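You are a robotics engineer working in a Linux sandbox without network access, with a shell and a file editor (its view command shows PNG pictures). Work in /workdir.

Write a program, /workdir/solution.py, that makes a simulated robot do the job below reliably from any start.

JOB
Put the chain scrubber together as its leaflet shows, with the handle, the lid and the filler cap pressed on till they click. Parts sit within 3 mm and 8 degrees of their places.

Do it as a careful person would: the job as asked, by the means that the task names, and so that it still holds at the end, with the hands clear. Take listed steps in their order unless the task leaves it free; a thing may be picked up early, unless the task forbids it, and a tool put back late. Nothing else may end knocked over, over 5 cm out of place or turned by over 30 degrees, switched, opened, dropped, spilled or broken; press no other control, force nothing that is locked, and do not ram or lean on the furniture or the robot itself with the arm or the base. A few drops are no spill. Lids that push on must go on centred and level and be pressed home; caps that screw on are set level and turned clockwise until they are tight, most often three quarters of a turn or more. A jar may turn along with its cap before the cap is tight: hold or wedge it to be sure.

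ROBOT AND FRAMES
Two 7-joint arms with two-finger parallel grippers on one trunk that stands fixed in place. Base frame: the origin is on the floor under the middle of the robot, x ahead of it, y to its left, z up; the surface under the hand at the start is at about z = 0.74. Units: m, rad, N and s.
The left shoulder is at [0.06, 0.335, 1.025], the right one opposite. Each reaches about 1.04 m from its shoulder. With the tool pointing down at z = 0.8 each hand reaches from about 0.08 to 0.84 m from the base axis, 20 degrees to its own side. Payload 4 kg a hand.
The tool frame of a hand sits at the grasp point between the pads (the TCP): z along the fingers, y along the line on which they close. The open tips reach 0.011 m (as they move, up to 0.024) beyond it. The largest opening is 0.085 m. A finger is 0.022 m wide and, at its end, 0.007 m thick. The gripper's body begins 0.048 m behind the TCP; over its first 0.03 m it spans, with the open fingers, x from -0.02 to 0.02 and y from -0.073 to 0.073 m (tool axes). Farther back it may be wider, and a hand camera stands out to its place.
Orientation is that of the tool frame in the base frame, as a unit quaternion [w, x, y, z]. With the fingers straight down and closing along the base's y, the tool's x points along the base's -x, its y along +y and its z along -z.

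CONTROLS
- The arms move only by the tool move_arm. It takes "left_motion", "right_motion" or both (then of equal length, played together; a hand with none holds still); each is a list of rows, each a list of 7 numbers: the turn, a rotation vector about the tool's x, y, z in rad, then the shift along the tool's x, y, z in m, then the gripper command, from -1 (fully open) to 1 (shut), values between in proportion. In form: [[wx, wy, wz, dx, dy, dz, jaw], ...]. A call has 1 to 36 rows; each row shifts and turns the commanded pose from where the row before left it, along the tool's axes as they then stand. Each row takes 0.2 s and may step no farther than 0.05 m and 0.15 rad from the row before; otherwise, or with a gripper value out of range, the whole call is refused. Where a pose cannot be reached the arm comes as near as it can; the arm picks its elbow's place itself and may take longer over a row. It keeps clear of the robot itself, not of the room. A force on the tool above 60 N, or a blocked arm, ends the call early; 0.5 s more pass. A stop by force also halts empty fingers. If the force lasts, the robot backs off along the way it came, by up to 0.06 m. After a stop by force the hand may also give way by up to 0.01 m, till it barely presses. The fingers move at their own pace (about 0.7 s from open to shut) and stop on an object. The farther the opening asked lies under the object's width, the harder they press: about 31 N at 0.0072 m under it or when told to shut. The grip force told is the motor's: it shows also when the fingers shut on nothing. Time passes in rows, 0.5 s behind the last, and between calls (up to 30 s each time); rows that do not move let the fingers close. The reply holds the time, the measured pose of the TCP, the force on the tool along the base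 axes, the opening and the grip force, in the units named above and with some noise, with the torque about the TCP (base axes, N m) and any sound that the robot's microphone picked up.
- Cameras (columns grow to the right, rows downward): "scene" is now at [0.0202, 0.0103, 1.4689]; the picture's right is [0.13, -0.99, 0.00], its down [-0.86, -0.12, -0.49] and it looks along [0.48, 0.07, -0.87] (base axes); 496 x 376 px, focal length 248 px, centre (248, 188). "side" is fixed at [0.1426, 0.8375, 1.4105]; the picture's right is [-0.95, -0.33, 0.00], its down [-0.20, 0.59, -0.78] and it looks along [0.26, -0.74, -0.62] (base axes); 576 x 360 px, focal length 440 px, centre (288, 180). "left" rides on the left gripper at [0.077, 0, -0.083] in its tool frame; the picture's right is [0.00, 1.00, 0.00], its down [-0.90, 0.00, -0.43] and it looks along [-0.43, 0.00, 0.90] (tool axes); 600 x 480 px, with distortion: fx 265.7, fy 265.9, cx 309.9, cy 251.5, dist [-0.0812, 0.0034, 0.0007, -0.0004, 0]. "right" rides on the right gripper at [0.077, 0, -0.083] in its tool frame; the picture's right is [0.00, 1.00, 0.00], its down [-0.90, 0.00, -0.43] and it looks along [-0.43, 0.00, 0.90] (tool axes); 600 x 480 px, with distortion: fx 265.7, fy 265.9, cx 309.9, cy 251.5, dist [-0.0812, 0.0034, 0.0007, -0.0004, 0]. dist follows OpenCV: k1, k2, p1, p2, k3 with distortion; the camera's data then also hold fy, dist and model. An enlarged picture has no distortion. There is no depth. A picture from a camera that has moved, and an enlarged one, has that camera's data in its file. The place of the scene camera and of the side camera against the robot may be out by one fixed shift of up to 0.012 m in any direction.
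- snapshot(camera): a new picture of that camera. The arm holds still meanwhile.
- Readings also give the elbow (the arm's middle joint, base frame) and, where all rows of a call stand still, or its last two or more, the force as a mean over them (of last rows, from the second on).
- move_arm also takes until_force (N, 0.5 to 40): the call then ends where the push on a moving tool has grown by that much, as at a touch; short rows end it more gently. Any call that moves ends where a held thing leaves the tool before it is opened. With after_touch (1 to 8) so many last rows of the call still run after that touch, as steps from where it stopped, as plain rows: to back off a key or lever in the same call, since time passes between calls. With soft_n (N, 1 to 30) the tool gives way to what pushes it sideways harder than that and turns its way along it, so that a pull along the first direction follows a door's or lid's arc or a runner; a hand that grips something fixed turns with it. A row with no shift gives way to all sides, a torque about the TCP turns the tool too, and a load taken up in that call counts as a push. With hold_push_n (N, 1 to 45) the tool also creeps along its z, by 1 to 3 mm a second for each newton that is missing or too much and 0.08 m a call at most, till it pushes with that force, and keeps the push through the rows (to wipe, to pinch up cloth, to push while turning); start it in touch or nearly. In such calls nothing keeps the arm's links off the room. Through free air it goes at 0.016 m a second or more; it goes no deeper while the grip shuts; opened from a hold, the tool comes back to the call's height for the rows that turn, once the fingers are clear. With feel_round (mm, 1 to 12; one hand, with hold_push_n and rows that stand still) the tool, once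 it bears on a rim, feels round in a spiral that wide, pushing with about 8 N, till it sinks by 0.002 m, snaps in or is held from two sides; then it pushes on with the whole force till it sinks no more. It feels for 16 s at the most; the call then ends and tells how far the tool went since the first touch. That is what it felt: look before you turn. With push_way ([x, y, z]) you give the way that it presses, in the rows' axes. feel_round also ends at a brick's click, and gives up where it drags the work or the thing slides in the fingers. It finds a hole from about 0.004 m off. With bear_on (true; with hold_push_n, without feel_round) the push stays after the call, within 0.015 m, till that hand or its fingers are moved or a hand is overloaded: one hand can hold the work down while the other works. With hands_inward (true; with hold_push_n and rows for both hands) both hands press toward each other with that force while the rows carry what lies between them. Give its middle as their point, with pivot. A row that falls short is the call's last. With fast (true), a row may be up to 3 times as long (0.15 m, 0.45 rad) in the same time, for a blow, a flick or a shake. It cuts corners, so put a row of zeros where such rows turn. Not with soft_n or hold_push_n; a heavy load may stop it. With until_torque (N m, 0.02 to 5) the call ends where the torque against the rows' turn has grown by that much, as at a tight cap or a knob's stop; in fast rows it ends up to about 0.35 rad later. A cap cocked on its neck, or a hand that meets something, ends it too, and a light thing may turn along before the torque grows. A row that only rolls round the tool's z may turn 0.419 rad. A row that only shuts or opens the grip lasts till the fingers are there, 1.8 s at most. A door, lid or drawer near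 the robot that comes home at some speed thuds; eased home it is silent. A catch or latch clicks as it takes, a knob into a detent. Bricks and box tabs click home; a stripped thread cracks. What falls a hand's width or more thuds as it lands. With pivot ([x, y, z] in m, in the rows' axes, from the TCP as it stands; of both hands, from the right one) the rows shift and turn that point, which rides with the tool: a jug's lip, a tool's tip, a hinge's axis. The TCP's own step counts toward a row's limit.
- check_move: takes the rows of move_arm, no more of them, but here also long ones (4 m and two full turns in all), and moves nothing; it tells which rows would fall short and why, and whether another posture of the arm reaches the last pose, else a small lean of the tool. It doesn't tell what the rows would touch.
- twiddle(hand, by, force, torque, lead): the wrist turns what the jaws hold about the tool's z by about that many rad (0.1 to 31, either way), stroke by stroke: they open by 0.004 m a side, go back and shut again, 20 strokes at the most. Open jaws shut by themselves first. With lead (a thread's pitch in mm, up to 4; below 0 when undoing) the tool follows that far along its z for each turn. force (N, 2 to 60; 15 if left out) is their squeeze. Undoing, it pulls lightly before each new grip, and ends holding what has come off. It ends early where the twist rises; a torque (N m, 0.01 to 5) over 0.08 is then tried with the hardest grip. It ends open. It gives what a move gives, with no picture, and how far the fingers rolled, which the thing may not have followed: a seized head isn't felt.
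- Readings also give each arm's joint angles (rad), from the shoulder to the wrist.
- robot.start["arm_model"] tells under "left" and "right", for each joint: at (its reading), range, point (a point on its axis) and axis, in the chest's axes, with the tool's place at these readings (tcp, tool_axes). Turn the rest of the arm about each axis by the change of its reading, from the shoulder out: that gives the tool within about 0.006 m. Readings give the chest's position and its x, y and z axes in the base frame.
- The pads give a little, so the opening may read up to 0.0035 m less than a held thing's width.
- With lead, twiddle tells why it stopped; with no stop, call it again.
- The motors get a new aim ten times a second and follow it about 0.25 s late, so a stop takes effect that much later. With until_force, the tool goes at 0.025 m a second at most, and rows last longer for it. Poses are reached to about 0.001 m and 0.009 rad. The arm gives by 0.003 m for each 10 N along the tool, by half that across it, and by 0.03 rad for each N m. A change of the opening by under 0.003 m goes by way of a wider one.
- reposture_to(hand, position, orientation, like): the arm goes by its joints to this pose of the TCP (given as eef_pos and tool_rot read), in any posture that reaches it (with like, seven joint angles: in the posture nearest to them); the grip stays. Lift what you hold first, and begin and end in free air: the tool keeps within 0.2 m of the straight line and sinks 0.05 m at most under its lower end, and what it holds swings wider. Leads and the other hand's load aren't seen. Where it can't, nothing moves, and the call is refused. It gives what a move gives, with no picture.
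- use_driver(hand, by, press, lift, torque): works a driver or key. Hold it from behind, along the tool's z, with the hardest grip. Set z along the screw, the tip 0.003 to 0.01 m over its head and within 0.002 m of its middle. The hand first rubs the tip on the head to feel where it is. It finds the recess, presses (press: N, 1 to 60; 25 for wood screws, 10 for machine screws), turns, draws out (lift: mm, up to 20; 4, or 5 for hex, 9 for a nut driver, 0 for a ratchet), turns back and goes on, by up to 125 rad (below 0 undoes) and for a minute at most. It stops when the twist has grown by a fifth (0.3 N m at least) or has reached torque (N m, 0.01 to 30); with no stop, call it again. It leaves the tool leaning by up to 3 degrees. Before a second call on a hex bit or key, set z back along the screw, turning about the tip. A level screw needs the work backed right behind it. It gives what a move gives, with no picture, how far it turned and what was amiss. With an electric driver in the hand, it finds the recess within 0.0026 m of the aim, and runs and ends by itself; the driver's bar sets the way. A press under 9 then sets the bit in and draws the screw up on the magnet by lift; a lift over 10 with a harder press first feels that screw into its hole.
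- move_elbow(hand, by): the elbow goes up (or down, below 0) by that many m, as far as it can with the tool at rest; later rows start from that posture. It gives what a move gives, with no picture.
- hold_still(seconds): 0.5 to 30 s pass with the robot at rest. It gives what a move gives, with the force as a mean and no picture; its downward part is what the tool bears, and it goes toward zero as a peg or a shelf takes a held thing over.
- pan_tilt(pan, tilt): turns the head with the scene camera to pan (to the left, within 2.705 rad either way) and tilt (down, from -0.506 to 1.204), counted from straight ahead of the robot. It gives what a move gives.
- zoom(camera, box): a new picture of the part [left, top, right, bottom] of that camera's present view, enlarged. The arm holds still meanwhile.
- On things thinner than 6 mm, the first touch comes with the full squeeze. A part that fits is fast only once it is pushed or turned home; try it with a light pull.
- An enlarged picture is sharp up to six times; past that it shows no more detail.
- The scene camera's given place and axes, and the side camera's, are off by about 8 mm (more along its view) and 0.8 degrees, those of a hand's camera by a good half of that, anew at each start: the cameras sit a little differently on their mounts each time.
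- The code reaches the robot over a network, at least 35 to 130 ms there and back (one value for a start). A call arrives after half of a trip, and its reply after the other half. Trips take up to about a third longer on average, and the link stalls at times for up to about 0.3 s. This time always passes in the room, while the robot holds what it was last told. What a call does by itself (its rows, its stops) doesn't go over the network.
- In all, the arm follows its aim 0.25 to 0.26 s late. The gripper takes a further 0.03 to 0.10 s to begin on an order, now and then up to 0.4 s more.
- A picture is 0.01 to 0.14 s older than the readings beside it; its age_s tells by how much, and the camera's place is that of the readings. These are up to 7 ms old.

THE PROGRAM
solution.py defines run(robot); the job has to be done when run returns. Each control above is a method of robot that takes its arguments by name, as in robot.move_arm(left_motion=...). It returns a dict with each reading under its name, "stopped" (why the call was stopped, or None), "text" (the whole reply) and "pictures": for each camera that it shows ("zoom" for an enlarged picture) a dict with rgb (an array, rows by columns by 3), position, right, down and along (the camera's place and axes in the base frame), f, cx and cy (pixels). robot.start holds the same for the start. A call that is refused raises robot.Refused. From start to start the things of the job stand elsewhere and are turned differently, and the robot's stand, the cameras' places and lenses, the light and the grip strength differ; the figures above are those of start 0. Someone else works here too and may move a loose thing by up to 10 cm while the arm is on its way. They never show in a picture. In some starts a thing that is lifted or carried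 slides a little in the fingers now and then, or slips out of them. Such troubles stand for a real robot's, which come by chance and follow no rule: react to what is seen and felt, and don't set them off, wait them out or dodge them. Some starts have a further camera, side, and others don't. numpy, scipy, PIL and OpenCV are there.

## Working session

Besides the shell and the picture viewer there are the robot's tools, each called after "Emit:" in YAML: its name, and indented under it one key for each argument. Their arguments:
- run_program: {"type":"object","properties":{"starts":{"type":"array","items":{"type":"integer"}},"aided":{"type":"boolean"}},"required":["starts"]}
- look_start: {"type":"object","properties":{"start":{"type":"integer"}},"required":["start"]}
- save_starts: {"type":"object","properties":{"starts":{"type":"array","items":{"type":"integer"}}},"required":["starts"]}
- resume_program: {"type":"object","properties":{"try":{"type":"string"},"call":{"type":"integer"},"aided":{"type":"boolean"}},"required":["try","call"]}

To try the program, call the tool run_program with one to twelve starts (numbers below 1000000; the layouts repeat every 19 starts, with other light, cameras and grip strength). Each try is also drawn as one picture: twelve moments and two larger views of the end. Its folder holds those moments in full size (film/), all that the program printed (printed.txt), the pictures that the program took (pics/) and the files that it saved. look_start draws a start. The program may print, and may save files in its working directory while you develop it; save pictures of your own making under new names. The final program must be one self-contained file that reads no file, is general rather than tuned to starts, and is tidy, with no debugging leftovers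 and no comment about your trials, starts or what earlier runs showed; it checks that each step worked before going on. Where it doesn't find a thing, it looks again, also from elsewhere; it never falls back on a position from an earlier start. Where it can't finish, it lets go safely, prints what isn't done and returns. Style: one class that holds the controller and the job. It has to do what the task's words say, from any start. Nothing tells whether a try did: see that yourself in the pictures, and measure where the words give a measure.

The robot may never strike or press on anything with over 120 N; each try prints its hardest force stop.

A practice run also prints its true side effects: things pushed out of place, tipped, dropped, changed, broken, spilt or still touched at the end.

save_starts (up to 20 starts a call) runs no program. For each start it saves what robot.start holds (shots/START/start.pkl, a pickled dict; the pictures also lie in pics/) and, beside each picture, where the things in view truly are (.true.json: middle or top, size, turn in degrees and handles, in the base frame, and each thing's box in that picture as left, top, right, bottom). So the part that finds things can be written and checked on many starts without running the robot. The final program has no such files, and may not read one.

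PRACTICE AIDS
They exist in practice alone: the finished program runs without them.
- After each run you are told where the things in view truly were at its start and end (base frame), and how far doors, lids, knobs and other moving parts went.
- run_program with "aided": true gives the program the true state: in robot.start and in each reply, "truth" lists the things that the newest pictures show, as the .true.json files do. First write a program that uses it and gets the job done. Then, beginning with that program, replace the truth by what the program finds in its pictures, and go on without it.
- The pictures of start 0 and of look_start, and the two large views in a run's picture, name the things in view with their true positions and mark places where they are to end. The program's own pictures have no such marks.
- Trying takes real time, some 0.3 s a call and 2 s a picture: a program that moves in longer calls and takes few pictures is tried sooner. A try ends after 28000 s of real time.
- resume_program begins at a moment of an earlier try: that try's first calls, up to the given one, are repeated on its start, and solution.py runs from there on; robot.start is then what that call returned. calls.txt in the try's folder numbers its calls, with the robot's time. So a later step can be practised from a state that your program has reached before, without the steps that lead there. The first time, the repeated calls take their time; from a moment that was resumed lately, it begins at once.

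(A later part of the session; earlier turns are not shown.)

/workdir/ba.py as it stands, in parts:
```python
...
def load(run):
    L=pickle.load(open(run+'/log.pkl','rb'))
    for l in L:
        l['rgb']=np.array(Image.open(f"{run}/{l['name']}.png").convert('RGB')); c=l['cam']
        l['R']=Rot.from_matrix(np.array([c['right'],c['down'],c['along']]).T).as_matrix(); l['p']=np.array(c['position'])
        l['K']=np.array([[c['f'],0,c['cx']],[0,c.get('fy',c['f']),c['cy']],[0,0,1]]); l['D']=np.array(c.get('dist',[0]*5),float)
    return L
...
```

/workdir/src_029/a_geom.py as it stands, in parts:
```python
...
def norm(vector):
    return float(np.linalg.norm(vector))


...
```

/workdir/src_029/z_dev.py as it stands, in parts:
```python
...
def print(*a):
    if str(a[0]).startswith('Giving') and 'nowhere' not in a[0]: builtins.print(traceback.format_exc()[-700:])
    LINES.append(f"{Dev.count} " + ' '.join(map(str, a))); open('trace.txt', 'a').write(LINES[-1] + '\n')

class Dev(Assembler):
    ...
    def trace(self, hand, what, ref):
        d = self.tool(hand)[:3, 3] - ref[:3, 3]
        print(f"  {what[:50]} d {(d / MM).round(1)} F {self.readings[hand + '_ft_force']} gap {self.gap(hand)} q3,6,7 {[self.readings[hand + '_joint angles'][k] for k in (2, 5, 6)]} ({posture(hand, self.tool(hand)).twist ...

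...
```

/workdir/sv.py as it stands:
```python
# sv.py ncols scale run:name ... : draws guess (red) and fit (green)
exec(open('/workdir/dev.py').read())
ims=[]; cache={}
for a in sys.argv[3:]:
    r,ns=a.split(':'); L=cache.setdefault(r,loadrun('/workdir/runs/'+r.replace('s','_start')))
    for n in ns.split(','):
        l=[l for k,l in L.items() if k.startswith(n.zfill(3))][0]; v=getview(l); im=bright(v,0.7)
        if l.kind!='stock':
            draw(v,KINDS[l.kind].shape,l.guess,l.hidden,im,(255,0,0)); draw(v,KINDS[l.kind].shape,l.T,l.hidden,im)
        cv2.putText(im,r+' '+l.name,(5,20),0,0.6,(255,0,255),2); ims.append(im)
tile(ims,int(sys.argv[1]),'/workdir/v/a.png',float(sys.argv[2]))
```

Emit:
run_program:
  starts: [192,193,195,200,202,207,208,209,210,224,225,241]

```text
start 192: the program ran to its end; ended at 546 s after 350 calls; force stops 0; side effects: none; picture: runs/029_start192/film.png
truly, at the start (base frame, m): scrubber body middle [0.415, 0.078, 0.766], turned -70.0 degrees; brush wheel middle [0.456, 0.351, 0.765], turned -93.0 degrees; brush wheel middle [0.453, 0.283, 0.765], turned -93.0 degrees; guide roller middle [0.45, 0.225, 0.765], turned -93.0 degrees; side brush middle [0.341, 0.296, 0.75], turned -125.0 degrees; side brush middle [0.362, -0.061, 0.75], turned 166.0 degrees; wiper pad middle [0.369, 0.228, 0.754], turned -115.0 degrees; swarf magnet middle [0.53, 0.299, 0.751], turned 96.0 degrees; scrubber handle middle [0.531, -0.277, 0.76], turned -150.0 degrees; scrubber lid middle [0.43, -0.14, 0.751], turned -83.0 degrees; filler cap middle [0.32, -0.164, 0.748], turned -38.0 degrees; leaflet middle [0.596, 0.036, 0.873], turned -89.0 degrees; brush stand middle [0.453, 0.292, 0.754], turned -93.0 degrees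; scrap tray middle [0.383, 0.515, 0.754], turned -90.0 degrees
truly, at the end (base frame, m): scrubber body middle [0.413, 0.083, 0.766], turned -69.0 degrees; brush wheel middle [0.423, 0.049, 0.771], turned -70.0 degrees; brush wheel middle [0.41, 0.084, 0.771], turned -69.0 degrees; guide roller middle [0.433, 0.024, 0.778], turned -70.0 degrees; side brush middle [0.407, 0.118, 0.776], turned -137.0 degrees; side brush middle [0.389, 0.111, 0.776], turned -169.0 degrees; wiper pad middle [0.39, 0.139, 0.776], turned -69.0 degrees; swarf magnet middle [0.441, 0.093, 0.755], turned 110.0 degrees; scrubber handle middle [0.34, 0.054, 0.773], turned -69.0 degrees; scrubber lid middle [0.411, 0.082, 0.798], turned -69.0 degrees; filler cap middle [0.411, 0.082, 0.812], turned -17.0 degrees; new gear middle [0.433, 0.605, 0.746], turned -90.0 degrees; scrap tray middle [0.383, 0.515, 0.754], turned -90.0 degrees; leaflet middle [0.593, 0.72, 0.873], turned -90.0 degrees
207 rearrange magnet

start 193: the program ran to its end; ended at 954 s after 519 calls; force stops 0; side effects: sc body is still touched; picture: runs/029_start193/film.png
truly, at the start (base frame, m): scrubber body middle [0.285, -0.088, 0.766], turned -34.0 degrees; brush wheel middle [0.37, 0.205, 0.765], turned -80.0 degrees; brush wheel middle [0.382, 0.138, 0.765], turned -80.0 degrees; guide roller middle [0.392, 0.081, 0.765], turned -80.0 degrees; side brush middle [0.23, 0.103, 0.75], turned -7.0 degrees; side brush middle [0.406, -0.042, 0.75], turned 111.0 degrees; wiper pad middle [0.316, 0.029, 0.754], turned 70.0 degrees; swarf magnet middle [0.45, 0.274, 0.751], turned -54.0 degrees; scrubber handle middle [0.3, -0.387, 0.76], turned -137.0 degrees; scrubber lid middle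 [0.39, -0.284, 0.751], turned 93.0 degrees; filler cap middle [0.402, -0.096, 0.748], turned 148.0 degrees; leaflet middle [0.542, -0.054, 0.873], turned -91.0 degrees; brush stand middle [0.38, 0.146, 0.754], turned -80.0 degrees; scrap tray middle [0.333, 0.415, 0.754], turned -90.0 degrees
truly, at the end (base frame, m): scrubber body middle [0.231, -0.076, 0.766], turned -5.0 degrees; brush wheel middle [0.227, -0.079, 0.771], turned -5.0 degrees; brush wheel middle [0.265, -0.082, 0.771], turned -5.0 degrees; guide roller middle [0.292, -0.084, 0.778], turned -5.0 degrees; side brush middle [0.197, -0.066, 0.776], turned 8.0 degrees; side brush middle [0.195, -0.086, 0.776], turned 126.0 degrees; wiper pad middle [0.171, -0.073, 0.776], turned 175.0 degrees; swarf magnet middle [0.233, -0.046, 0.755], turned -5.0 degrees; scrubber handle middle [0.225, -0.155, 0.773], turned -4.0 degrees; scrubber lid middle [0.234, -0.076, 0.803], turned 177.0 degrees; filler cap middle [0.403, -0.094, 0.748], turned 157.0 degrees; leaflet middle [0.544, 0.62, 0.873], turned -90.0 degrees; new gear middle [0.383, 0.505, 0.746], turned -90.0 degrees; scrap tray middle [0.333, 0.415, 0.754], turned -90.0 degrees
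301 Trouble: the right hand did not arrive (stopped in row 10 (right hand): the held thing left the tool; the commanded pose is no
324 Trouble: the fingers met something on their way down.
468 Trouble: the lid is not in its seat.
516 Giving up: the lid is nowhere to be seen.
519 Not done: lid, cap.

start 195: the program ran to its end; ended at 541 s after 332 calls; force stops 0; side effects: none; picture: runs/029_start195/film.png
truly, at the start (base frame, m): scrubber body middle [0.463, -0.047, 0.766], turned 120.0 degrees; brush wheel middle [0.475, 0.257, 0.765], turned -93.0 degrees; brush wheel middle [0.472, 0.189, 0.765], turned -93.0 degrees; guide roller middle [0.469, 0.131, 0.765], turned -93.0 degrees; side brush middle [0.424, 0.072, 0.75], turned -158.0 degrees; side brush middle [0.469, -0.194, 0.75], turned 9.0 degrees; wiper pad middle [0.542, 0.288, 0.754], turned -115.0 degrees; swarf magnet middle [0.623, 0.209, 0.751], turned -99.0 degrees; scrubber handle middle [0.44, -0.333, 0.76], turned -32.0 degrees; scrubber lid middle [0.537, -0.264, 0.751], turned -90.0 degrees; filler cap middle [0.442, -0.246, 0.748], turned -67.0 degrees; leaflet middle [0.685, -0.09, 0.873], turned -88.0 degrees; brush stand middle [0.472, 0.197, 0.754], turned -93.0 degrees; scrap tray middle [0.483, 0.415, 0.754], turned -90.0 degrees
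truly, at the end (base frame, m): scrubber body middle [0.462, -0.046, 0.766], turned 119.0 degrees; brush wheel middle [0.466, -0.048, 0.771], turned -60.0 degrees; brush wheel middle [0.447, -0.015, 0.771], turned -61.0 degrees; guide roller middle [0.434, 0.008, 0.778], turned -61.0 degrees; side brush middle [0.473, -0.081, 0.776], turned -165.0 degrees; side brush middle [0.49, -0.071, 0.776], turned 2.0 degrees; wiper pad middle [0.494, -0.098, 0.776], turned 120.0 degrees; swarf magnet middle [0.436, -0.061, 0.755], turned -61.0 degrees; scrubber handle middle [0.531, -0.008, 0.773], turned 119.0 degrees; scrubber lid middle [0.464, -0.045, 0.798], turned -61.0 degrees; filler cap middle [0.464, -0.045, 0.812], turned -38.0 degrees; new gear middle [0.533, 0.505, 0.746], turned -90.0 degrees; scrap tray middle [0.483, 0.415, 0.754], turned -90.0 degrees; leaflet middle [0.693, 0.62, 0.873], turned -90.0 degrees

start 200: the program ran to its end; ended at 525 s after 326 calls; force stops 0; side effects: none; picture: runs/029_start200/film.png
truly, at the start (base frame, m): scrubber body middle [0.326, -0.014, 0.766], turned -68.0 degrees; brush wheel middle [0.432, 0.408, 0.765], turned -91.0 degrees; brush wheel middle [0.431, 0.34, 0.765], turned -91.0 degrees; guide roller middle [0.43, 0.282, 0.765], turned -91.0 degrees; side brush middle [0.512, 0.428, 0.75], turned -76.0 degrees; side brush middle [0.304, 0.391, 0.75], turned 146.0 degrees; wiper pad middle [0.33, 0.158, 0.754], turned 161.0 degrees; swarf magnet middle [0.276, 0.121, 0.751], turned -91.0 degrees; scrubber handle middle [0.406, -0.249, 0.76], turned -124.0 degrees; scrubber lid middle [0.433, -0.095, 0.751], turned -90.0 degrees; filler cap middle [0.331, -0.174, 0.748], turned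 115.0 degrees; leaflet middle [0.581, 0.147, 0.873], turned -92.0 degrees; brush stand middle [0.431, 0.348, 0.754], turned -91.0 degrees
truly, at the end (base frame, m): scrubber body middle [0.325, -0.013, 0.766], turned -68.0 degrees; brush wheel middle [0.336, -0.046, 0.771], turned 112.0 degrees; brush wheel middle [0.322, -0.011, 0.771], turned -68.0 degrees; guide roller middle [0.347, -0.071, 0.778], turned -68.0 degrees; side brush middle [0.319, 0.023, 0.776], turned -150.0 degrees; side brush middle [0.301, 0.015, 0.776], turned 73.0 degrees; wiper pad middle [0.3, 0.041, 0.776], turned 112.0 degrees; swarf magnet middle [0.354, -0.001, 0.755], turned 112.0 degrees; scrubber handle middle [0.252, -0.042, 0.773], turned -68.0 degrees; scrubber lid middle [0.323, -0.014, 0.798], turned -68.0 degrees; filler cap middle [0.323, -0.014, 0.813], turned 137.0 degrees; scrap tray middle [0.383, 0.565, 0.754], turned -90.0 degrees; new gear middle [0.433, 0.655, 0.746], turned -90.0 degrees; leaflet middle [0.594, 0.77, 0.873], turned -90.0 degrees; brush stand middle [0.431, 0.348, 0.754], turned -91.0 degrees

start 202: the program ran to its end; ended at 552 s after 343 calls; force stops 0; side effects: none; picture: runs/029_start202/film.png
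truly, at the start (base frame, m): scrubber body middle [0.371, 0.023, 0.766], turned -174.0 degrees; brush wheel middle [0.373, 0.245, 0.765], turned -61.0 degrees; brush wheel middle [0.406, 0.186, 0.765], turned -61.0 degrees; guide roller middle [0.434, 0.135, 0.765], turned -61.0 degrees; side brush middle [0.39, 0.337, 0.75], turned -112.0 degrees; side brush middle [0.296, 0.404, 0.75], turned 91.0 degrees; wiper pad middle [0.563, 0.308, 0.754], turned -7.0 degrees; swarf magnet middle [0.312, 0.139, 0.751], turned 97.0 degrees; scrubber handle middle [0.348, -0.194, 0.76], turned 57.0 degrees; scrubber lid middle [0.366, -0.088, 0.751], turned 179.0 degrees; filler cap middle [0.273, -0.176, 0.748], turned 38.0 degrees; leaflet middle [0.596, 0.062, 0.873], turned -90.0 degrees; scrap tray middle [0.383, 0.565, 0.754], turned -90.0 degrees; brush stand middle [0.402, 0.193, 0.754], turned -61.0 degrees; new gear middle [0.433, 0.655, 0.746], turned -90.0 degrees; leaflet middle [0.593, 0.77, 0.873], turned -90.0 degrees
truly, at the end (base frame, m): scrubber body middle [0.369, 0.024, 0.766], turned -174.0 degrees; brush wheel middle [0.372, 0.026, 0.771], turned 6.0 degrees; brush wheel middle [0.334, 0.022, 0.771], turned 6.0 degrees; guide roller middle [0.307, 0.02, 0.778], turned 7.0 degrees; side brush middle [0.403, 0.039, 0.776], turned -165.0 degrees; side brush middle [0.405, 0.02, 0.776], turned 76.0 degrees; wiper pad middle [0.43, 0.034, 0.776], turned -174.0 degrees; swarf magnet middle [0.373, -0.007, 0.755], turned 6.0 degrees; scrubber handle middle [0.361, 0.102, 0.773], turned -174.0 degrees; scrubber lid middle [0.369, 0.026, 0.798], turned -174.0 degrees; filler cap middle [0.369, 0.026, 0.812], turned 45.0 degrees; scrap tray middle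 [0.383, 0.565, 0.754], turned -90.0 degrees; new gear middle [0.433, 0.655, 0.746], turned -90.0 degrees; leaflet middle [0.593, 0.77, 0.873], turned -90.0 degrees

start 207: the program ran to its end; ended at 586 s after 356 calls; force stops 0; side effects: none; picture: runs/029_start207/film.png
truly, at the start (base frame, m): scrubber body middle [0.4, 0.117, 0.766], turned -95.0 degrees; brush wheel middle [0.448, 0.362, 0.765], turned -91.0 degrees; brush wheel middle [0.448, 0.294, 0.765], turned -91.0 degrees; guide roller middle [0.447, 0.236, 0.765], turned -91.0 degrees; side brush middle [0.514, 0.195, 0.75], turned 164.0 degrees; side brush middle [0.362, 0.232, 0.75], turned -31.0 degrees; wiper pad middle [0.645, 0.361, 0.754], turned 169.0 degrees; swarf magnet middle [0.61, 0.407, 0.751], turned -151.0 degrees; scrubber handle middle [0.504, -0.229, 0.76], turned 98.0 degrees; scrubber lid middle [0.437, -0.086, 0.751], turned 79.0 degrees; filler cap middle [0.411, -0.203, 0.748], turned 49.0 degrees; brush stand middle [0.448, 0.302, 0.754], turned -91.0 degrees; leaflet middle [0.646, 0.09, 0.873], turned -92.0 degrees; scrap tray middle [0.433, 0.565, 0.754], turned -90.0 degrees
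truly, at the end (base frame, m): scrubber body middle [0.398, 0.122, 0.766], turned -98.0 degrees; brush wheel middle [0.391, 0.088, 0.771], turned -97.0 degrees; brush wheel middle [0.396, 0.125, 0.771], turned -97.0 degrees; guide roller middle [0.388, 0.061, 0.778], turned -98.0 degrees; side brush middle [0.391, 0.158, 0.776], turned 146.0 degrees; side brush middle [0.411, 0.155, 0.776], turned -24.0 degrees; wiper pad middle [0.404, 0.181, 0.776], turned 82.0 degrees; swarf magnet middle [0.428, 0.118, 0.755], turned 81.0 degrees; scrubber handle middle [0.321, 0.133, 0.773], turned -98.0 degrees; scrubber lid middle [0.396, 0.122, 0.798], turned 82.0 degrees; filler cap middle [0.396, 0.122, 0.812], turned 72.0 degrees; scrap tray middle [0.433, 0.565, 0.754], turned -90.0 degrees; new gear middle [0.483, 0.655, 0.746], turned -90.0 degrees; leaflet middle [0.643, 0.77, 0.873], turned -90.0 degrees; brush stand middle [0.446, 0.303, 0.754], turned -90.0 degrees
219 Trouble: the left hand did not arrive (stopped in row 6 (left hand): the held thing left the tool; the commanded pose is now t

start 208: the program ran to its end; ended at 648 s after 381 calls; force stops 0; side effects: none; picture: runs/029_start208/film.png
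truly, at the start (base frame, m): scrubber body middle [0.353, -0.179, 0.766], turned 104.0 degrees; brush wheel middle [0.346, 0.208, 0.765], turned -80.0 degrees; brush wheel middle [0.358, 0.141, 0.765], turned -80.0 degrees; guide roller middle [0.368, 0.084, 0.765], turned -80.0 degrees; side brush middle [0.42, 0.354, 0.75], turned -12.0 degrees; side brush middle [0.239, -0.036, 0.75], turned -110.0 degrees; wiper pad middle [0.299, -0.044, 0.754], turned -117.0 degrees; swarf magnet middle [0.282, 0.057, 0.751], turned -165.0 degrees; scrubber handle middle [0.303, -0.379, 0.76], turned -177.0 degrees; scrubber lid middle [0.452, -0.366, 0.751], turned -48.0 degrees; filler cap middle [0.252, -0.241, 0.748], turned 19.0 degrees; leaflet middle [0.537, -0.007, 0.873], turned -89.0 degrees; brush stand middle [0.356, 0.15, 0.754], turned -80.0 degrees; scrap tray middle [0.333, 0.415, 0.754], turned -90.0 degrees
truly, at the end (base frame, m): scrubber body middle [0.311, -0.153, 0.766], turned 125.0 degrees; brush wheel middle [0.315, -0.154, 0.771], turned -55.0 degrees; brush wheel middle [0.293, -0.123, 0.771], turned -55.0 degrees; guide roller middle [0.278, -0.101, 0.778], turned -54.0 degrees; side brush middle [0.325, -0.186, 0.776], turned -63.0 degrees; side brush middle [0.341, -0.175, 0.776], turned -127.0 degrees; wiper pad middle [0.347, -0.201, 0.776], turned -53.0 degrees; swarf magnet middle [0.287, -0.171, 0.755], turned 125.0 degrees; scrubber handle middle [0.376, -0.108, 0.773], turned 125.0 degrees; scrubber lid middle [0.313, -0.152, 0.798], turned -55.0 degrees; filler cap middle [0.313, -0.152, 0.813], turned 23.0 degrees; leaflet middle [0.543, 0.62, 0.873], turned -90.0 degrees; new gear middle [0.383, 0.505, 0.746], turned -90.0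 degrees; scrap tray middle [0.333, 0.415, 0.754], turned -90.0 degrees
135 Trouble: the fingers met something on their way down.

start 209: the program ran to its end; ended at 520 s after 331 calls; force stops 0; side effects: none; picture: runs/029_start209/film.png
truly, at the start (base frame, m): scrubber body middle [0.356, 0.031, 0.766], turned 180.0 degrees; brush wheel middle [0.436, 0.357, 0.765], turned -94.0 degrees; brush wheel middle [0.431, 0.29, 0.765], turned -94.0 degrees; guide roller middle [0.428, 0.232, 0.765], turned -94.0 degrees; side brush middle [0.402, 0.467, 0.75], turned 173.0 degrees; side brush middle [0.445, 0.107, 0.75], turned -120.0 degrees; wiper pad middle [0.397, 0.175, 0.754], turned 22.0 degrees; swarf magnet middle [0.322, 0.39, 0.751], turned -164.0 degrees; scrubber handle middle [0.321, -0.236, 0.76], turned -143.0 degrees; scrubber lid middle [0.383, -0.108, 0.751], turned 27.0 degrees; filler cap middle [0.447, 0.151, 0.748], turned 0.0 degrees; leaflet middle [0.597, 0.118, 0.873], turned -89.0 degrees; brush stand middle [0.432, 0.298, 0.754], turned -94.0 degrees; scrap tray middle [0.383, 0.565, 0.754], turned -90.0 degrees; new gear middle [0.433, 0.655, 0.746], turned -90.0 degrees
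truly, at the end (base frame, m): scrubber body middle [0.354, 0.031, 0.766], turned -179.0 degrees; brush wheel middle [0.357, 0.034, 0.771], turned -180.0 degrees; brush wheel middle [0.319, 0.033, 0.771], turned -179.0 degrees; guide roller middle [0.292, 0.033, 0.778], turned -179.0 degrees; side brush middle [0.389, 0.044, 0.776], turned 114.0 degrees; side brush middle [0.389, 0.024, 0.776], turned -131.0 degrees; wiper pad middle [0.413, 0.034, 0.776], turned 1.0 degrees; swarf magnet middle [0.355, 0.001, 0.755], turned -179.0 degrees; scrubber handle middle [0.353, 0.11, 0.773], turned -179.0 degrees; scrubber lid middle [0.354, 0.034, 0.798], turned 1.0 degrees; filler cap middle [0.354, 0.033, 0.813], turned 2.0 degrees; scrap tray middle [0.383, 0.565, 0.754], turned -90.0 degrees; new gear middle [0.433, 0.655, 0.746], turned -90.0 degrees; leaflet middle [0.594, 0.77, 0.873], turned -90.0 degrees; brush stand middle [0.432, 0.298, 0.754], turned -94.0 degrees

start 210: the program ran to its end; ended at 785 s after 446 calls; force stops 0; side effects: none; picture: runs/029_start210/film.png
truly, at the start (base frame, m): scrubber body middle [0.402, -0.041, 0.766], turned 7.0 degrees; brush wheel middle [0.493, 0.279, 0.765], turned -89.0 degrees; brush wheel middle [0.495, 0.211, 0.765], turned -89.0 degrees; guide roller middle [0.496, 0.153, 0.765], turned -89.0 degrees; side brush middle [0.35, 0.298, 0.75], turned 120.0 degrees; side brush middle [0.369, 0.155, 0.75], turned -141.0 degrees; wiper pad middle [0.438, 0.404, 0.754], turned -147.0 degrees; swarf magnet middle [0.408, 0.132, 0.751], turned -92.0 degrees; scrubber handle middle [0.423, -0.224, 0.76], turned -108.0 degrees; scrubber lid middle [0.59, -0.211, 0.751], turned 160.0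 degrees; filler cap middle [0.436, 0.255, 0.748], turned 99.0 degrees; leaflet middle [0.642, 0.088, 0.873], turned -88.0 degrees; brush stand middle [0.494, 0.219, 0.754], turned -89.0 degrees; scrap tray middle [0.433, 0.515, 0.754], turned -90.0 degrees; new gear middle [0.483, 0.605, 0.746], turned -90.0 degrees
truly, at the end (base frame, m): scrubber body middle [0.396, -0.079, 0.766], turned 4.0 degrees; brush wheel middle [0.394, -0.082, 0.771], turned -174.0 degrees; brush wheel middle [0.432, -0.079, 0.771], turned -176.0 degrees; guide roller middle [0.458, -0.077, 0.778], turned -176.0 degrees; side brush middle [0.362, -0.095, 0.776], turned 67.0 degrees; side brush middle [0.361, -0.075, 0.776], turned -174.0 degrees; wiper pad middle [0.337, -0.086, 0.776], turned -175.0 degrees; swarf magnet middle [0.394, -0.049, 0.755], turned -176.0 degrees; scrubber handle middle [0.403, -0.158, 0.773], turned 5.0 degrees; scrubber lid middle [0.397, -0.082, 0.798], turned -176.0 degrees; filler cap middle [0.397, -0.082, 0.812], turned 74.0 degrees; new gear middle [0.483, 0.605, 0.746], turned -90.0 degrees; scrap tray middle [0.433, 0.515, 0.754], turned -90.0 degrees; leaflet middle [0.644, 0.72, 0.873], turned -90.0 degrees
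219 Trouble: the left hand did not arrive (stopped in row 9 (left hand): the held thing left the tool; the commanded pose is now t
339 Trouble: the handle does not go in.

start 224: the program ran to its end; ended at 536 s after 332 calls; force stops 0; side effects: none; picture: runs/029_start224/film.png
truly, at the start (base frame, m): scrubber body middle [0.36, 0.103, 0.766], turned 65.0 degrees; brush wheel middle [0.442, 0.376, 0.765], turned -87.0 degrees; brush wheel middle [0.446, 0.308, 0.765], turned -87.0 degrees; guide roller middle [0.449, 0.25, 0.765], turned -87.0 degrees; side brush middle [0.337, 0.314, 0.75], turned 44.0 degrees; side brush middle [0.343, 0.477, 0.75], turned -22.0 degrees; wiper pad middle [0.374, 0.371, 0.754], turned -61.0 degrees; swarf magnet middle [0.389, 0.424, 0.751], turned 4.0 degrees; scrubber handle middle [0.306, -0.137, 0.76], turned -177.0 degrees; scrubber lid middle [0.443, -0.097, 0.751], turned -76.0 degrees; filler cap middle [0.351, -0.04, 0.748], turned -68.0 degrees; leaflet middle [0.6, 0.055, 0.873], turned -90.0 degrees; brush stand middle [0.445, 0.316, 0.754], turned -87.0 degrees; scrap tray middle [0.383, 0.565, 0.754], turned -90.0 degrees; new gear middle [0.433, 0.655, 0.746], turned -90.0 degrees
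truly, at the end (base frame, m): scrubber body middle [0.355, 0.103, 0.766], turned 66.0 degrees; brush wheel middle [0.356, 0.099, 0.771], turned -114.0 degrees; brush wheel middle [0.371, 0.134, 0.771], turned -114.0 degrees; guide roller middle [0.382, 0.158, 0.778], turned -114.0 degrees; side brush middle [0.352, 0.066, 0.776], turned 20.0 degrees; side brush middle [0.334, 0.074, 0.776], turned -95.0 degrees; wiper pad middle [0.334, 0.047, 0.776], turned -114.0 degrees; swarf magnet middle [0.327, 0.115, 0.755], turned 66.0 degrees; scrubber handle middle [0.426, 0.071, 0.773], turned 66.0 degrees; scrubber lid middle [0.357, 0.102, 0.798], turned -114.0 degrees; filler cap middle [0.357, 0.102, 0.812], turned -63.0 degrees; scrap tray middle [0.383, 0.565, 0.754], turned -90.0 degrees; new gear middle [0.433, 0.655, 0.746], turned -90.0 degrees; leaflet middle [0.594, 0.77, 0.873], turned -90.0 degrees; brush stand middle [0.444, 0.317, 0.754], turned -86.0 degrees

start 225: the program ran to its end; ended at 527 s after 329 calls; force stops 0; side effects: none; picture: runs/029_start225/film.png
truly, at the start (base frame, m): scrubber body middle [0.403, -0.039, 0.766], turned 169.0 degrees; brush wheel middle [0.488, 0.316, 0.765], turned -90.0 degrees; brush wheel middle [0.488, 0.248, 0.765], turned -90.0 degrees; guide roller middle [0.488, 0.19, 0.765], turned -90.0 degrees; side brush middle [0.426, 0.069, 0.75], turned 85.0 degrees; side brush middle [0.34, 0.411, 0.75], turned 42.0 degrees; wiper pad middle [0.593, 0.344, 0.754], turned -98.0 degrees; swarf magnet middle [0.443, 0.371, 0.751], turned -64.0 degrees; scrubber handle middle [0.644, -0.261, 0.76], turned 142.0 degrees; scrubber lid middle [0.425, -0.257, 0.751], turned 162.0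 degrees; filler cap middle [0.498, 0.088, 0.748], turned 154.0 degrees; brush stand middle [0.488, 0.257, 0.754], turned -90.0 degrees; leaflet middle [0.636, 0.059, 0.873], turned -87.0 degrees; scrap tray middle [0.433, 0.515, 0.754], turned -90.0 degrees; new gear middle [0.483, 0.605, 0.746], turned -90.0 degrees
truly, at the end (base frame, m): scrubber body middle [0.404, -0.039, 0.766], turned 169.0 degrees; brush wheel middle [0.37, -0.03, 0.771], turned 168.0 degrees; brush wheel middle [0.407, -0.037, 0.771], turned 168.0 degrees; guide roller middle [0.344, -0.024, 0.778], turned 169.0 degrees; side brush middle [0.437, -0.053, 0.776], turned 73.0 degrees; side brush middle [0.44, -0.034, 0.776], turned -22.0 degrees; wiper pad middle [0.463, -0.048, 0.776], turned 170.0 degrees; swarf magnet middle [0.398, -0.068, 0.755], turned 168.0 degrees; scrubber handle middle [0.419, 0.039, 0.773], turned 169.0 degrees; scrubber lid middle [0.404, -0.036, 0.798], turned 169.0 degrees; filler cap middle [0.404, -0.036, 0.812], turned 140.0 degrees; scrap tray middle [0.433, 0.515, 0.754], turned -90.0 degrees; new gear middle [0.483, 0.605, 0.746], turned -90.0 degrees; leaflet middle [0.644, 0.72, 0.873], turned -90.0 degrees

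start 241: the program ran to its end; ended at 520 s after 330 calls; force stops 0; side effects: none; picture: runs/029_start241/film.png
truly, at the start (base frame, m): scrubber body middle [0.427, 0.116, 0.766], turned -99.0 degrees; brush wheel middle [0.445, 0.354, 0.765], turned -92.0 degrees; brush wheel middle [0.443, 0.286, 0.765], turned -92.0 degrees; guide roller middle [0.441, 0.228, 0.765], turned -92.0 degrees; side brush middle [0.572, 0.378, 0.75], turned 174.0 degrees; side brush middle [0.341, 0.053, 0.75], turned -115.0 degrees; wiper pad middle [0.418, 0.413, 0.754], turned 13.0 degrees; swarf magnet middle [0.345, 0.375, 0.751], turned 42.0 degrees; scrubber handle middle [0.418, -0.251, 0.76], turned -94.0 degrees; scrubber lid middle [0.412, -0.086, 0.751], turned -47.0 degrees; filler cap middle [0.337, -0.2, 0.748], turned -43.0 degrees; brush stand middle [0.443, 0.295, 0.754], turned -92.0 degrees; leaflet middle [0.596, 0.099, 0.873], turned -90.0 degrees; scrap tray middle [0.383, 0.565, 0.754], turned -90.0 degrees; new gear middle [0.433, 0.655, 0.746], turned -90.0 degrees
truly, at the end (base frame, m): scrubber body middle [0.427, 0.122, 0.766], turned -99.0 degrees; brush wheel middle [0.42, 0.088, 0.771], turned -98.0 degrees; brush wheel middle [0.425, 0.125, 0.771], turned -99.0 degrees; guide roller middle [0.416, 0.061, 0.778], turned 81.0 degrees; side brush middle [0.42, 0.158, 0.776], turned 132.0 degrees; side brush middle [0.439, 0.155, 0.776], turned -85.0 degrees; wiper pad middle [0.433, 0.183, 0.776], turned -97.0 degrees; swarf magnet middle [0.457, 0.117, 0.755], turned -99.0 degrees; scrubber handle middle [0.349, 0.133, 0.773], turned -98.0 degrees; scrubber lid middle [0.425, 0.122, 0.797], turned -99.0 degrees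; filler cap middle [0.425, 0.122, 0.812], turned -22.0 degrees; scrap tray middle [0.383, 0.565, 0.754], turned -90.0 degrees; new gear middle [0.433, 0.655, 0.746], turned -90.0 degrees; leaflet middle [0.594, 0.77, 0.873], turned -90.0 degrees
```

```bash
cd /workdir; f(){ awk -v a=$2 -v b=$3 '$1>=a && $1<=b' runs/029_start$1/trace.txt | grep -v "REPOST\|FEEL\|next\|bears again" | sed 's/q3,6,7.*//; s/; the commanded.*//; s/  */ /g' | cut -c1-130; }; f 193 272 470 | grep -v "held\|measure [hl]"
```

```text
275 measure body q0.86 d[-0. 0.3 0. ] 
280 HEARD snap
280 lowered True d [-1.8 -1. -0.7] F [-0.5, -1.0, 0.8] gap 0.02 
284 measure body q0.86 d[-1.1 -1. 0. ] 
288 pressed handle True d [-1.4 -0.8 -0.1] F [-1.1, 1.2, 0.4] gap 0.0 
289 plan lid 0.1 right 0.00 [ 0.39 -0.285] -> lid
298 gripped d [-0.6 -0.1 -0.7] F [0.0, -0.6, 0.3] gap 0.0523 
301 SHORT [-0.5 0.6 -0.9 2.2 0.7 0.7 0.7] -> [-0. 0.7 -1.1 2. 0.7 0.9 0.9] [ 0.33 -0.01 0.88] [-0. -0. -1.] 0.45 0.84 1.65 
311 stock body 0.95 ; lid 0.64 ; cap 0.61 ; stand 0.69 ; tray 0.74 ;
317 inspect lid q0.89 d[-4.5 0.2 0.6] 
317 plan lid 20.8 right -0.23 [ 0.412 -0.184] -> lid
324 Trouble: the fingers met something on their way down.
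335 stock body 0.95 ; lid 0.64 ; cap 0.62 ; stand 0.69 ; tray 0.75 ;
341 inspect lid q0.88 d[-4.4 0.3 0.6] 
341 plan lid 24.3 right 0.23 [ 0.412 -0.184] -> lid
350 gripped d [ 0.4 -0.3 -0.1] F [0.3, 0.2, 0.2] gap 0.0522 
354 measure body q0.88 d[-0.4 0.3 0. ] 
359 lowered True d [-0.6 -0.3 5.9] F [-0.4, 0.1, 0.8] gap 0.0522 
360 felt d [-3.3 -0.3 5.4] F [1.6, 0.4, 6.7] gap 0.0522 
363 measure body q0.43 d[-2. -1.9 0. ] 
365 sight body 
375 measure body q0.87 d[ 0.4 -0.4 0. ] 
380 lowered True d [1. 0.4 6.6] F [0.1, 0.1, -1.2] gap 0.0522 
381 felt d [-1.6 -0.5 5.8] F [1.3, 0.5, 4.7] gap 0.0522 
384 measure body q0.88 d[-3.4 -1. 0. ] 
389 lowered True d [-0.7 0.7 5.7] F [-0.1, 0.2, 0.2] gap 0.0522 
390 felt d [-2.2 2.4 6. ] F [-1.0, -1.6, 6.9] gap 0.0522 
393 measure body q0.45 d[0.2 0.4 0. ] 
395 sight body 
405 measure body q0.86 d[ 0.6 -0.1 0. ] 
410 lowered True d [0.5 0.5 5.8] F [-0.6, -0.7, 0.1] gap 0.0522 
411 felt d [0.4 3.6 5.8] F [-0.5, -0.7, 3.6] gap 0.0522 
414 measure body q0.40 d[-0.2 -1. 0. ] 
416 sight body 
426 measure body q0.89 d[0.2 0.1 0. ] 
431 lowered True d [0.7 0.6 6.2] F [0.1, 0.5, 0.5] gap 0.0522 
432 felt d [-0.7 0.2 5.7] F [0.2, -0.7, 5.9] gap 0.0522 
435 measure body q0.48 d[-0.4 0.5 0. ] 
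437 sight body 
448 measure body q0.87 d[-0. 0.3 0. ] 
453 lowered True d [-1. 0.4 4.7] F [0.8, -0.2, 0.8] gap 0.0522 
454 felt d [ 0.7 4.9 -0.4] F [-0.7, 0.5, 3.4] gap 0.0522 
459 measure closed body q0.45 d[1.2 2.8 0. ] 
461 sight closed body q0.49 d[1.2 4.6 0. ] 
463 measure closed body q0.50 d[0.2 0.3 0. ] 
467 pressed lid False d [-0. -0.7 -6.2] F [-0.4, -0.3, -0.3] gap 0.0 
468 Trouble: the lid is not in its seat.
```

```bash
cd /workdir; cat > tr.sh <<'EOF'
awk -v a=$2 -v b=$3 '$1>=a && $1<=b' runs/$1/trace.txt | grep -v "REPOST\|FEEL\|next\|bears again" | sed 's/q3,6,7.*//; s/; the commanded.*//; s/  */ /g' | cut -c1-150
EOF
sh tr.sh 029_start208 122 160; echo; sh tr.sh 029_start210 275 395
```

```text
124 measure body q0.98 d[-0.8 4. 0. ] 
128 pressed brush False d [ 0.3 0.1 -0.5] F [0.1, -0.8, 0.3] gap 0.0 
129 plan wheel 0.8 right 0.00 [0.346 0.209] -> wheel
131 measure wheel q0.74 d[-0.3 -0.4 0. ] 
133 measure wheel q0.76 d[ 0.2 -0.5 0. ] 
135 Trouble: the fingers met something on their way down.
146 stock body 0.96 ; wheel 0.68 ; wheel 0.65 ; roller 0.54 ; magnet 0.86 ; handle 0.89 ; lid 0.93 ; cap 0.61 ; stand 0.71 ; tray 0.74 ;
152 inspect wheel astray q0.69 d[ 0.1 -0.7 -0.2] 
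152 plan wheel astray 0.3 left 0.00 [0.345 0.208] -> wheel
154 measure wheel astray q0.75 d[-0.2 -0.1 0. ] 
156 measure wheel astray q0.76 d[ 0.1 0.1 -0. ] 

279 gripped d [ 0.9 -0.9 0.2] F [0.7, -0.5, 0.1] gap 0.0202 
281 held handle q0.17 d[ 0.1 -0.1 0.1] 
283 measure body q0.99 d[0.1 0. 0. ] 
284 held handle q0.19 d[0.4 0.1 2. ] 
285 FORCE right [-1.6, -4.2, 23.1]
286 lowered True d [ 1.1 2.1 51.4] F [0.4, -0.8, 1.1] gap 0.0202 
287 felt d [-2.1 6.3 34.9] F [0.9, -0.1, 0.8] gap 0.0202 
290 measure body q0.23 d[-1.7 -2.6 0. ] 
292 sight body q0.72 d[ -0.6 -10.4 0. ] 
294 measure body q0.92 d[-0.3 0.2 0. ] 
295 held handle q0.30 d[0.1 0.2 3.7] 
296 FORCE right [0.5, -2.6, 14.2]
297 lowered True d [ 4. -2.3 44.9] F [-0.2, 0.1, 0.3] gap 0.0202 
298 felt d [ 2.9 -0.3 34.2] F [1.1, -1.7, 4.8] gap 0.0202 
301 measure body q0.25 d[-0. -1.7 0. ] 
303 sight body q0.73 d[ 0.6 -6.2 0. ] 
305 measure body q0.92 d[-0.2 -0. 0. ] 
306 held handle q0.36 d[0.1 0.1 0.9] 
308 lowered True d [-0.7 -0.5 42.5] F [-0.1, 0.0, 0.1] gap 0.0202 
309 felt d [-1.2 0.7 33.9] F [0.1, -1.7, 5.4] gap 0.0202 
312 measure body q0.24 d[-0.2 -0.8 0. ] 
314 sight body q0.71 d[ 0.5 -5.7 0. ] 
316 measure body q0.91 d[-0.1 0.3 0. ] 
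317 held handle q0.24 d[ 0.1 0.1 -0.1] 
319 lowered True d [-0.2 0.5 35.6] F [-0.5, 0.8, -0.1] gap 0.0202 
320 felt d [-0.5 -0.7 33.7] F [1.4, 0.2, 5.3] gap 0.0202 
323 measure body q0.21 d[ 0.2 -0.5 0. ] 
325 sight body q0.64 d[ 0.9 -7.1 0. ] 
327 measure body q0.92 d[-0.2 0.3 0. ] 
328 held handle q0.28 d[0.1 0.1 3.6] 
330 lowered True d [-1.6 -0.5 37.9] F [-0.5, 1.1, 0.0] gap 0.0202 
331 felt d [-2.1 1.9 33.8] F [0.3, -1.7, 6.3] gap 0.0202 
334 measure body q0.88 d[-1.3 -4. 0. ] 
335 held handle q0.23 d[0.1 0.1 0.6] 
337 lowered True d [-0.7 1.6 34.2] F [-0.1, -0.6, 0.4] gap 0.0202 
338 felt d [-2.7 0.6 33.9] F [0.7, -2.3, 4.8] gap 0.0202 
339 Trouble: the handle does not go in.
352 stock body 0.68 ; handle 0.91 ; lid 0.94 ; cap 0.75 ; stand 0.74 ; tray 0.72 ;
358 inspect handle q0.92 d[ 0.2 0.5 -0.2] 
358 plan handle 0.5 right 0.00 [ 0.426 -0.223] -> handle
360 measure handle q0.95 d[-0.4 0.2 0. ] 
362 measure handle q0.94 d[0.2 0. 0. ] 
367 gripped d [2.3 0.6 1. ] F [0.8, -0.1, -0.2] gap 0.02 
369 held handle q0.92 d[ 0.2 -0.1 0.3] 
371 measure body q0.98 d[0.3 0.4 0. ] 
372 held handle q0.89 d[0. 0.1 0. ] 
376 HEARD snap
376 lowered True d [ 0. 0.2 -0.4] F [-0.5, -0.3, 0.1] gap 0.02 
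380 measure body q0.90 d[-0.1 -0. 0. ] 
384 pressed handle True d [-0.1 -0.6 -0.3] F [0.0, -0.2, 0.1] gap 0.0001 
385 plan lid 2.0 right 0.00 [ 0.59 -0.211] -> lid
387 measure lid q1.00 d[-0.3 0.2 0. ] 
389 measure lid q0.98 d[0.1 0. 0. ] 
394 gripped d [ 0.7 1. -0.2] F [0.0, 0.1, -0.1] gap 0.0528 
```

```bash
cd /workdir; sh tr.sh 029_start210 262 274; sh tr.sh 029_start208 76 124;  python3 sv.py 4 0.55 029s210:264,266,268,274,281,284 029s193:313,315,317,355,363,459
```

```text
262 pressed magnet False d [ 0.3 0.4 -0.6] F [-0.2, -0.3, 1.2] gap 0.0 
270 inspect handle q0.89 d[ 0.1 0.7 -0. ] 
270 plan handle 0.5 right 0.00 [ 0.423 -0.224] -> handle
272 measure handle q0.97 d[ 0.1 -0.1 0. ] 
274 measure handle q0.95 d[-0.2 -0.1 0. ] 
77 measure brush q0.71 d[0.1 0.1 0. ] 
82 gripped d [ 0.5 0.7 -0.4] F [0.5, 0.0, -0.2] gap 0.018 
84 held brush q1.00 d[-0. 0. 0.6] 
86 measure body q0.96 d[0.1 0.3 0. ] 
87 held brush q0.94 d[ 0.2 0.1 -0.4] 
91 lowered False d [-0.1 1. 19.7] F [-0.1, -0.3, 0.5] gap 0.018 
95 measure body q1.00 d[-0.5 1.4 0. ] 
99 pressed brush False d [-0. 0.4 -0.7] F [0.3, -0.4, 1.0] gap 0.0 
100 plan brush 0.7 right 0.00 [ 0.239 -0.035] -> brush
103 measure brush q0.78 d[ 0.7 -0.9 0. ] 
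105 measure brush q0.73 d[ 0.3 -0.4 0. ] 
110 gripped d [-1.8 0.3 -0.8] F [0.3, -0.1, 0.5] gap 0.0178 
112 held brush q0.91 d[0.2 0.3 0.5] 
114 measure body q0.95 d[0.1 0.1 0. ] 
115 held brush q0.95 d[-0. 0.1 -0.1] 
119 lowered True d [-0.5 1.8 24.4] F [0.2, 0.5, 1.2] gap 0.0178 
120 felt d [-1.6 3.3 20.2] F [-0.4, -1.0, 7.5] gap 0.0178 
124 measure body q0.98 d[-0.8 4. 0. ] Traceback (most recent call last):
  File "/workdir/sv.py", line 7, in <module>
    l=[l for k,l in L.items() if k.startswith(n.zfill(3))][0]; v=getview(l); im=bright(v,0.7)
      ~~~~~~~~~~~~~~~~~~~~~~~~~~~~~~~~~~~~~~~~~~~~~~~~~~~~^^^
IndexError: list index out of range
```

View /workdir/v/a.png

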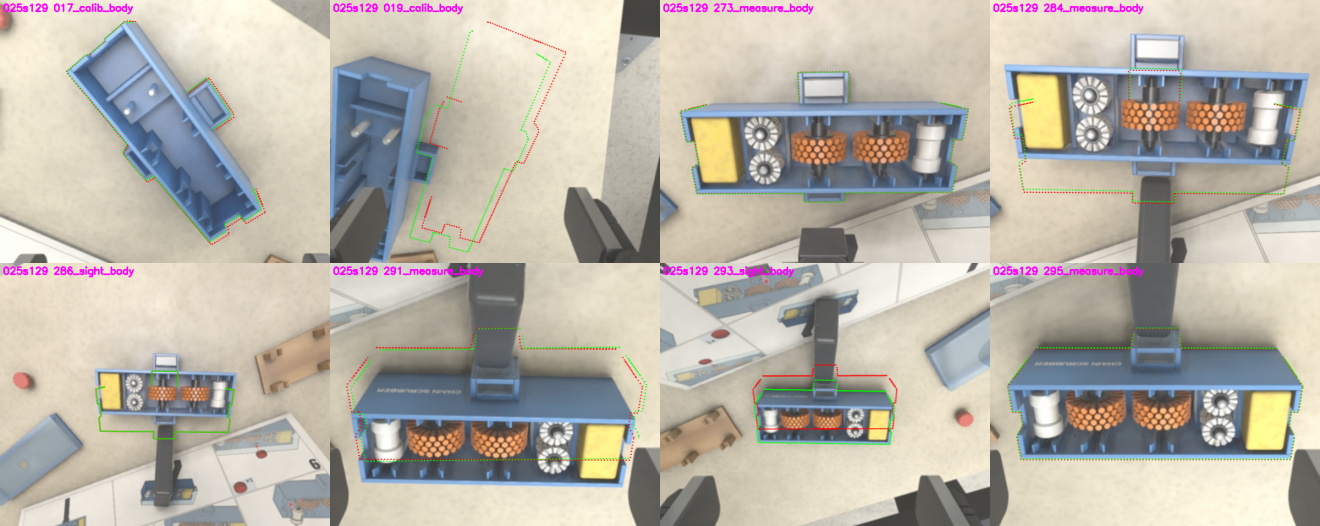

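```bash
cd /workdir; python3 sv.py 4 0.55 029s210:274,281,284,369 029s193:313,315,317,355,363,459 029s208:133,156; python3 - <<'EOF'
import pickle,numpy as np
L=pickle.load(open('/workdir/runs/029_start208/log.pkl','rb')); last=None
for l in L:
    if 'body' in l['name'] and (last is None or np.linalg.norm(l['T'][:2,3]-last)>0.006): print(l['name'], l['T'][:3,3].round(4))
    if 'body' in l['name']: last=l['T'][:2,3]
EOF
sed -n 133,137p runs/029_start208/calls.txt
```

```text
015_sight_body [ 0.3547 -0.1793  0.74  ]
288_measure_body [ 0.3132 -0.1518  0.74  ]
133 241.3 s zoom
134 242.6 s move_arm
135 244.6 s move_arm
136 245.4 s move_arm
137 246.6 s move_arm
```

View /workdir/v/a.png

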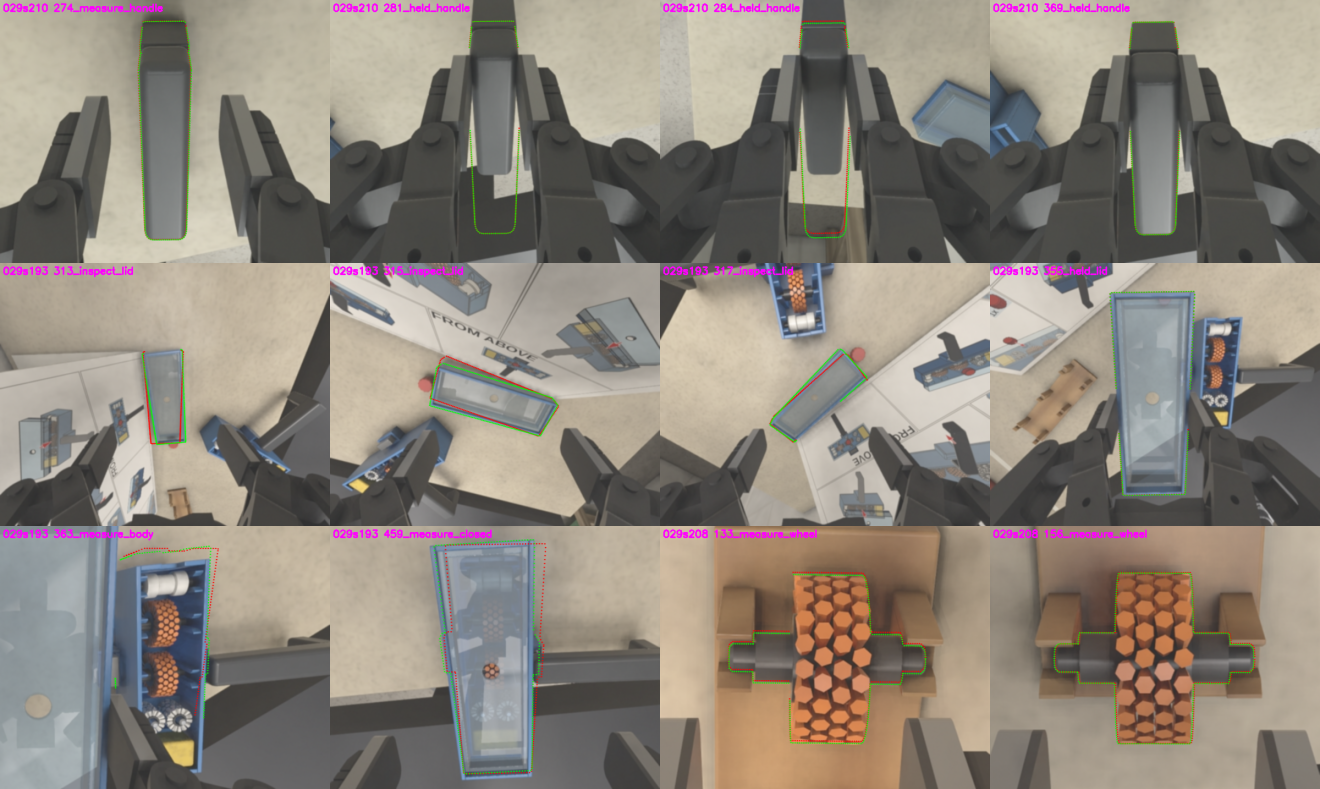

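```bash
cd /workdir
python3 - <<'EOF'
import re,glob,collections,numpy as np
Q=collections.defaultdict(list)
for f in sorted(glob.glob('runs/02[1589]_*/trace.txt')):
    out=[]
    for l in open(f):
        w=l.split()
        if w[1] in('held','measure'):
            m=re.search(r'(held|measure) (.*?) q([\d.]+) d\[([^\]]*)\]',l); d=[float(x) for x in m[4].split()]
            Q[m[1]+' '+m[2]].append(float(m[3]))
            if m[1]=='held' and (abs(d[2])>1.5 or np.hypot(*d[:2])>1): out.append(f'{m[2]}{d} q{m[3]}')
        if 'STOP' in l and 'left the tool' in l: out.append('OUT')
    if out: print(f[5:17],*out)
for k,v in sorted(Q.items()): print(k,len(v),sorted(v)[:8])
EOF
```

```text
021_start10/ wheel[-0.3, 0.0, -4.2] q0.89 magnet[0.0, -0.2, -2.7] q1.00 OUT
021_start12/ magnet[-0.3, -0.1, -12.0] q0.89
021_start8/t handle[0.4, 0.0, -1.6] q0.90
025_start115 wheel[0.2, -0.0, -4.7] q0.75 OUT handle[-0.0, -0.1, -2.3] q0.86
025_start125 wheel[-0.1, -0.0, -2.5] q0.89 wheel[0.0, -0.1, -5.0] q0.95
025_start127 wheel[-0.0, 0.1, -4.2] q0.91 OUT
025_start130 pad[0.0, 0.0, -3.3] q1.00
028_start127 OUT
029_start192 wheel[-0.2, -0.2, -4.0] q0.94 roller[0.3, -0.9, -2.7] q0.96 magnet[0.1, 0.0, -5.7] q0.78 lid[0.1, 0.1, -4.6] q0.77
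029_start193 wheel[-0.1, -0.3, -2.8] q0.96 magnet[0.0, -0.1, -2.6] q1.00 OUT lid[-0.1, -0.3, -7.6] q0.57
029_start207 OUT lid[-0.0, 0.1, -5.4] q0.97
029_start209 pad[-0.1, -0.1, -1.6] q1.00 wheel[-0.1, 0.1, -2.0] q0.88 magnet[-0.1, -0.1, -2.7] q1.00
029_start210 OUT handle[0.4, 0.1, 2.0] q0.19 handle[0.1, 0.2, 3.7] q0.30 handle[0.1, 0.1, 3.6] q0.28
029_start225 pad[-0.1, 0.1, -4.9] q0.72 wheel[0.0, 0.2, -1.6] q0.82 wheel[0.0, 0.0, -4.8] q0.80 roller[-1.0, 0.2, -3.2] q0.98
held brush 128 [0.85, 0.85, 0.85, 0.85, 0.85, 0.86, 0.86, 0.86]
held cap 60 [0.92, 0.93, 0.93, 0.96, 0.97, 0.97, 0.97, 0.98]
held handle 71 [0.17, 0.19, 0.23, 0.24, 0.28, 0.3, 0.36, 0.68]
held handle on its end 1 [0.91]
held lid 70 [0.57, 0.6, 0.64, 0.65, 0.74, 0.76, 0.76, 0.76]
held magnet 72 [0.78, 0.89, 0.96, 0.98, 0.99, 0.99, 1.0, 1.0]
held pad 74 [0.66, 0.72, 0.96, 0.99, 1.0, 1.0, 1.0, 1.0]
held roller 62 [0.88, 0.9, 0.91, 0.92, 0.92, 0.93, 0.93, 0.93]
held wheel 126 [0.65, 0.67, 0.67, 0.68, 0.7, 0.71, 0.75, 0.75]
measure body 636 [0.03, 0.1, 0.21, 0.23, 0.24, 0.25, 0.4, 0.43]
measure brush 127 [0.0, 0.0, 0.66, 0.66, 0.7, 0.7, 0.71, 0.71]
measure cap 66 [0.0, 0.0, 0.0, 0.0, 0.61, 0.66, 0.69, 0.69]
measure closed body 93 [0.45, 0.5, 0.56, 0.57, 0.61, 0.63, 0.69, 0.7]
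measure handle 75 [0.9, 0.93, 0.93, 0.93, 0.93, 0.93, 0.93, 0.93]
measure handle on its back 4 [0.93, 0.95, 0.98, 0.99]
measure handle on its end 2 [0.75, 0.87]
measure lid 71 [0.0, 0.0, 0.55, 0.6, 0.7, 0.75, 0.77, 0.77]
measure magnet 78 [0.32, 0.41, 0.58, 0.63, 0.69, 0.7, 0.7, 0.7]
measure pad 75 [0.0, 0.0, 0.97, 0.99, 0.99, 0.99, 0.99, 1.0]
measure roller 62 [0.72, 0.73, 0.73, 0.75, 0.75, 0.76, 0.76, 0.76]
measure roller astray 2 [0.76, 0.94]
measure wheel 123 [0.34, 0.66, 0.67, 0.68, 0.68, 0.68, 0.68, 0.68]
measure wheel astray 4 [0.67, 0.7, 0.75, 0.76]
```

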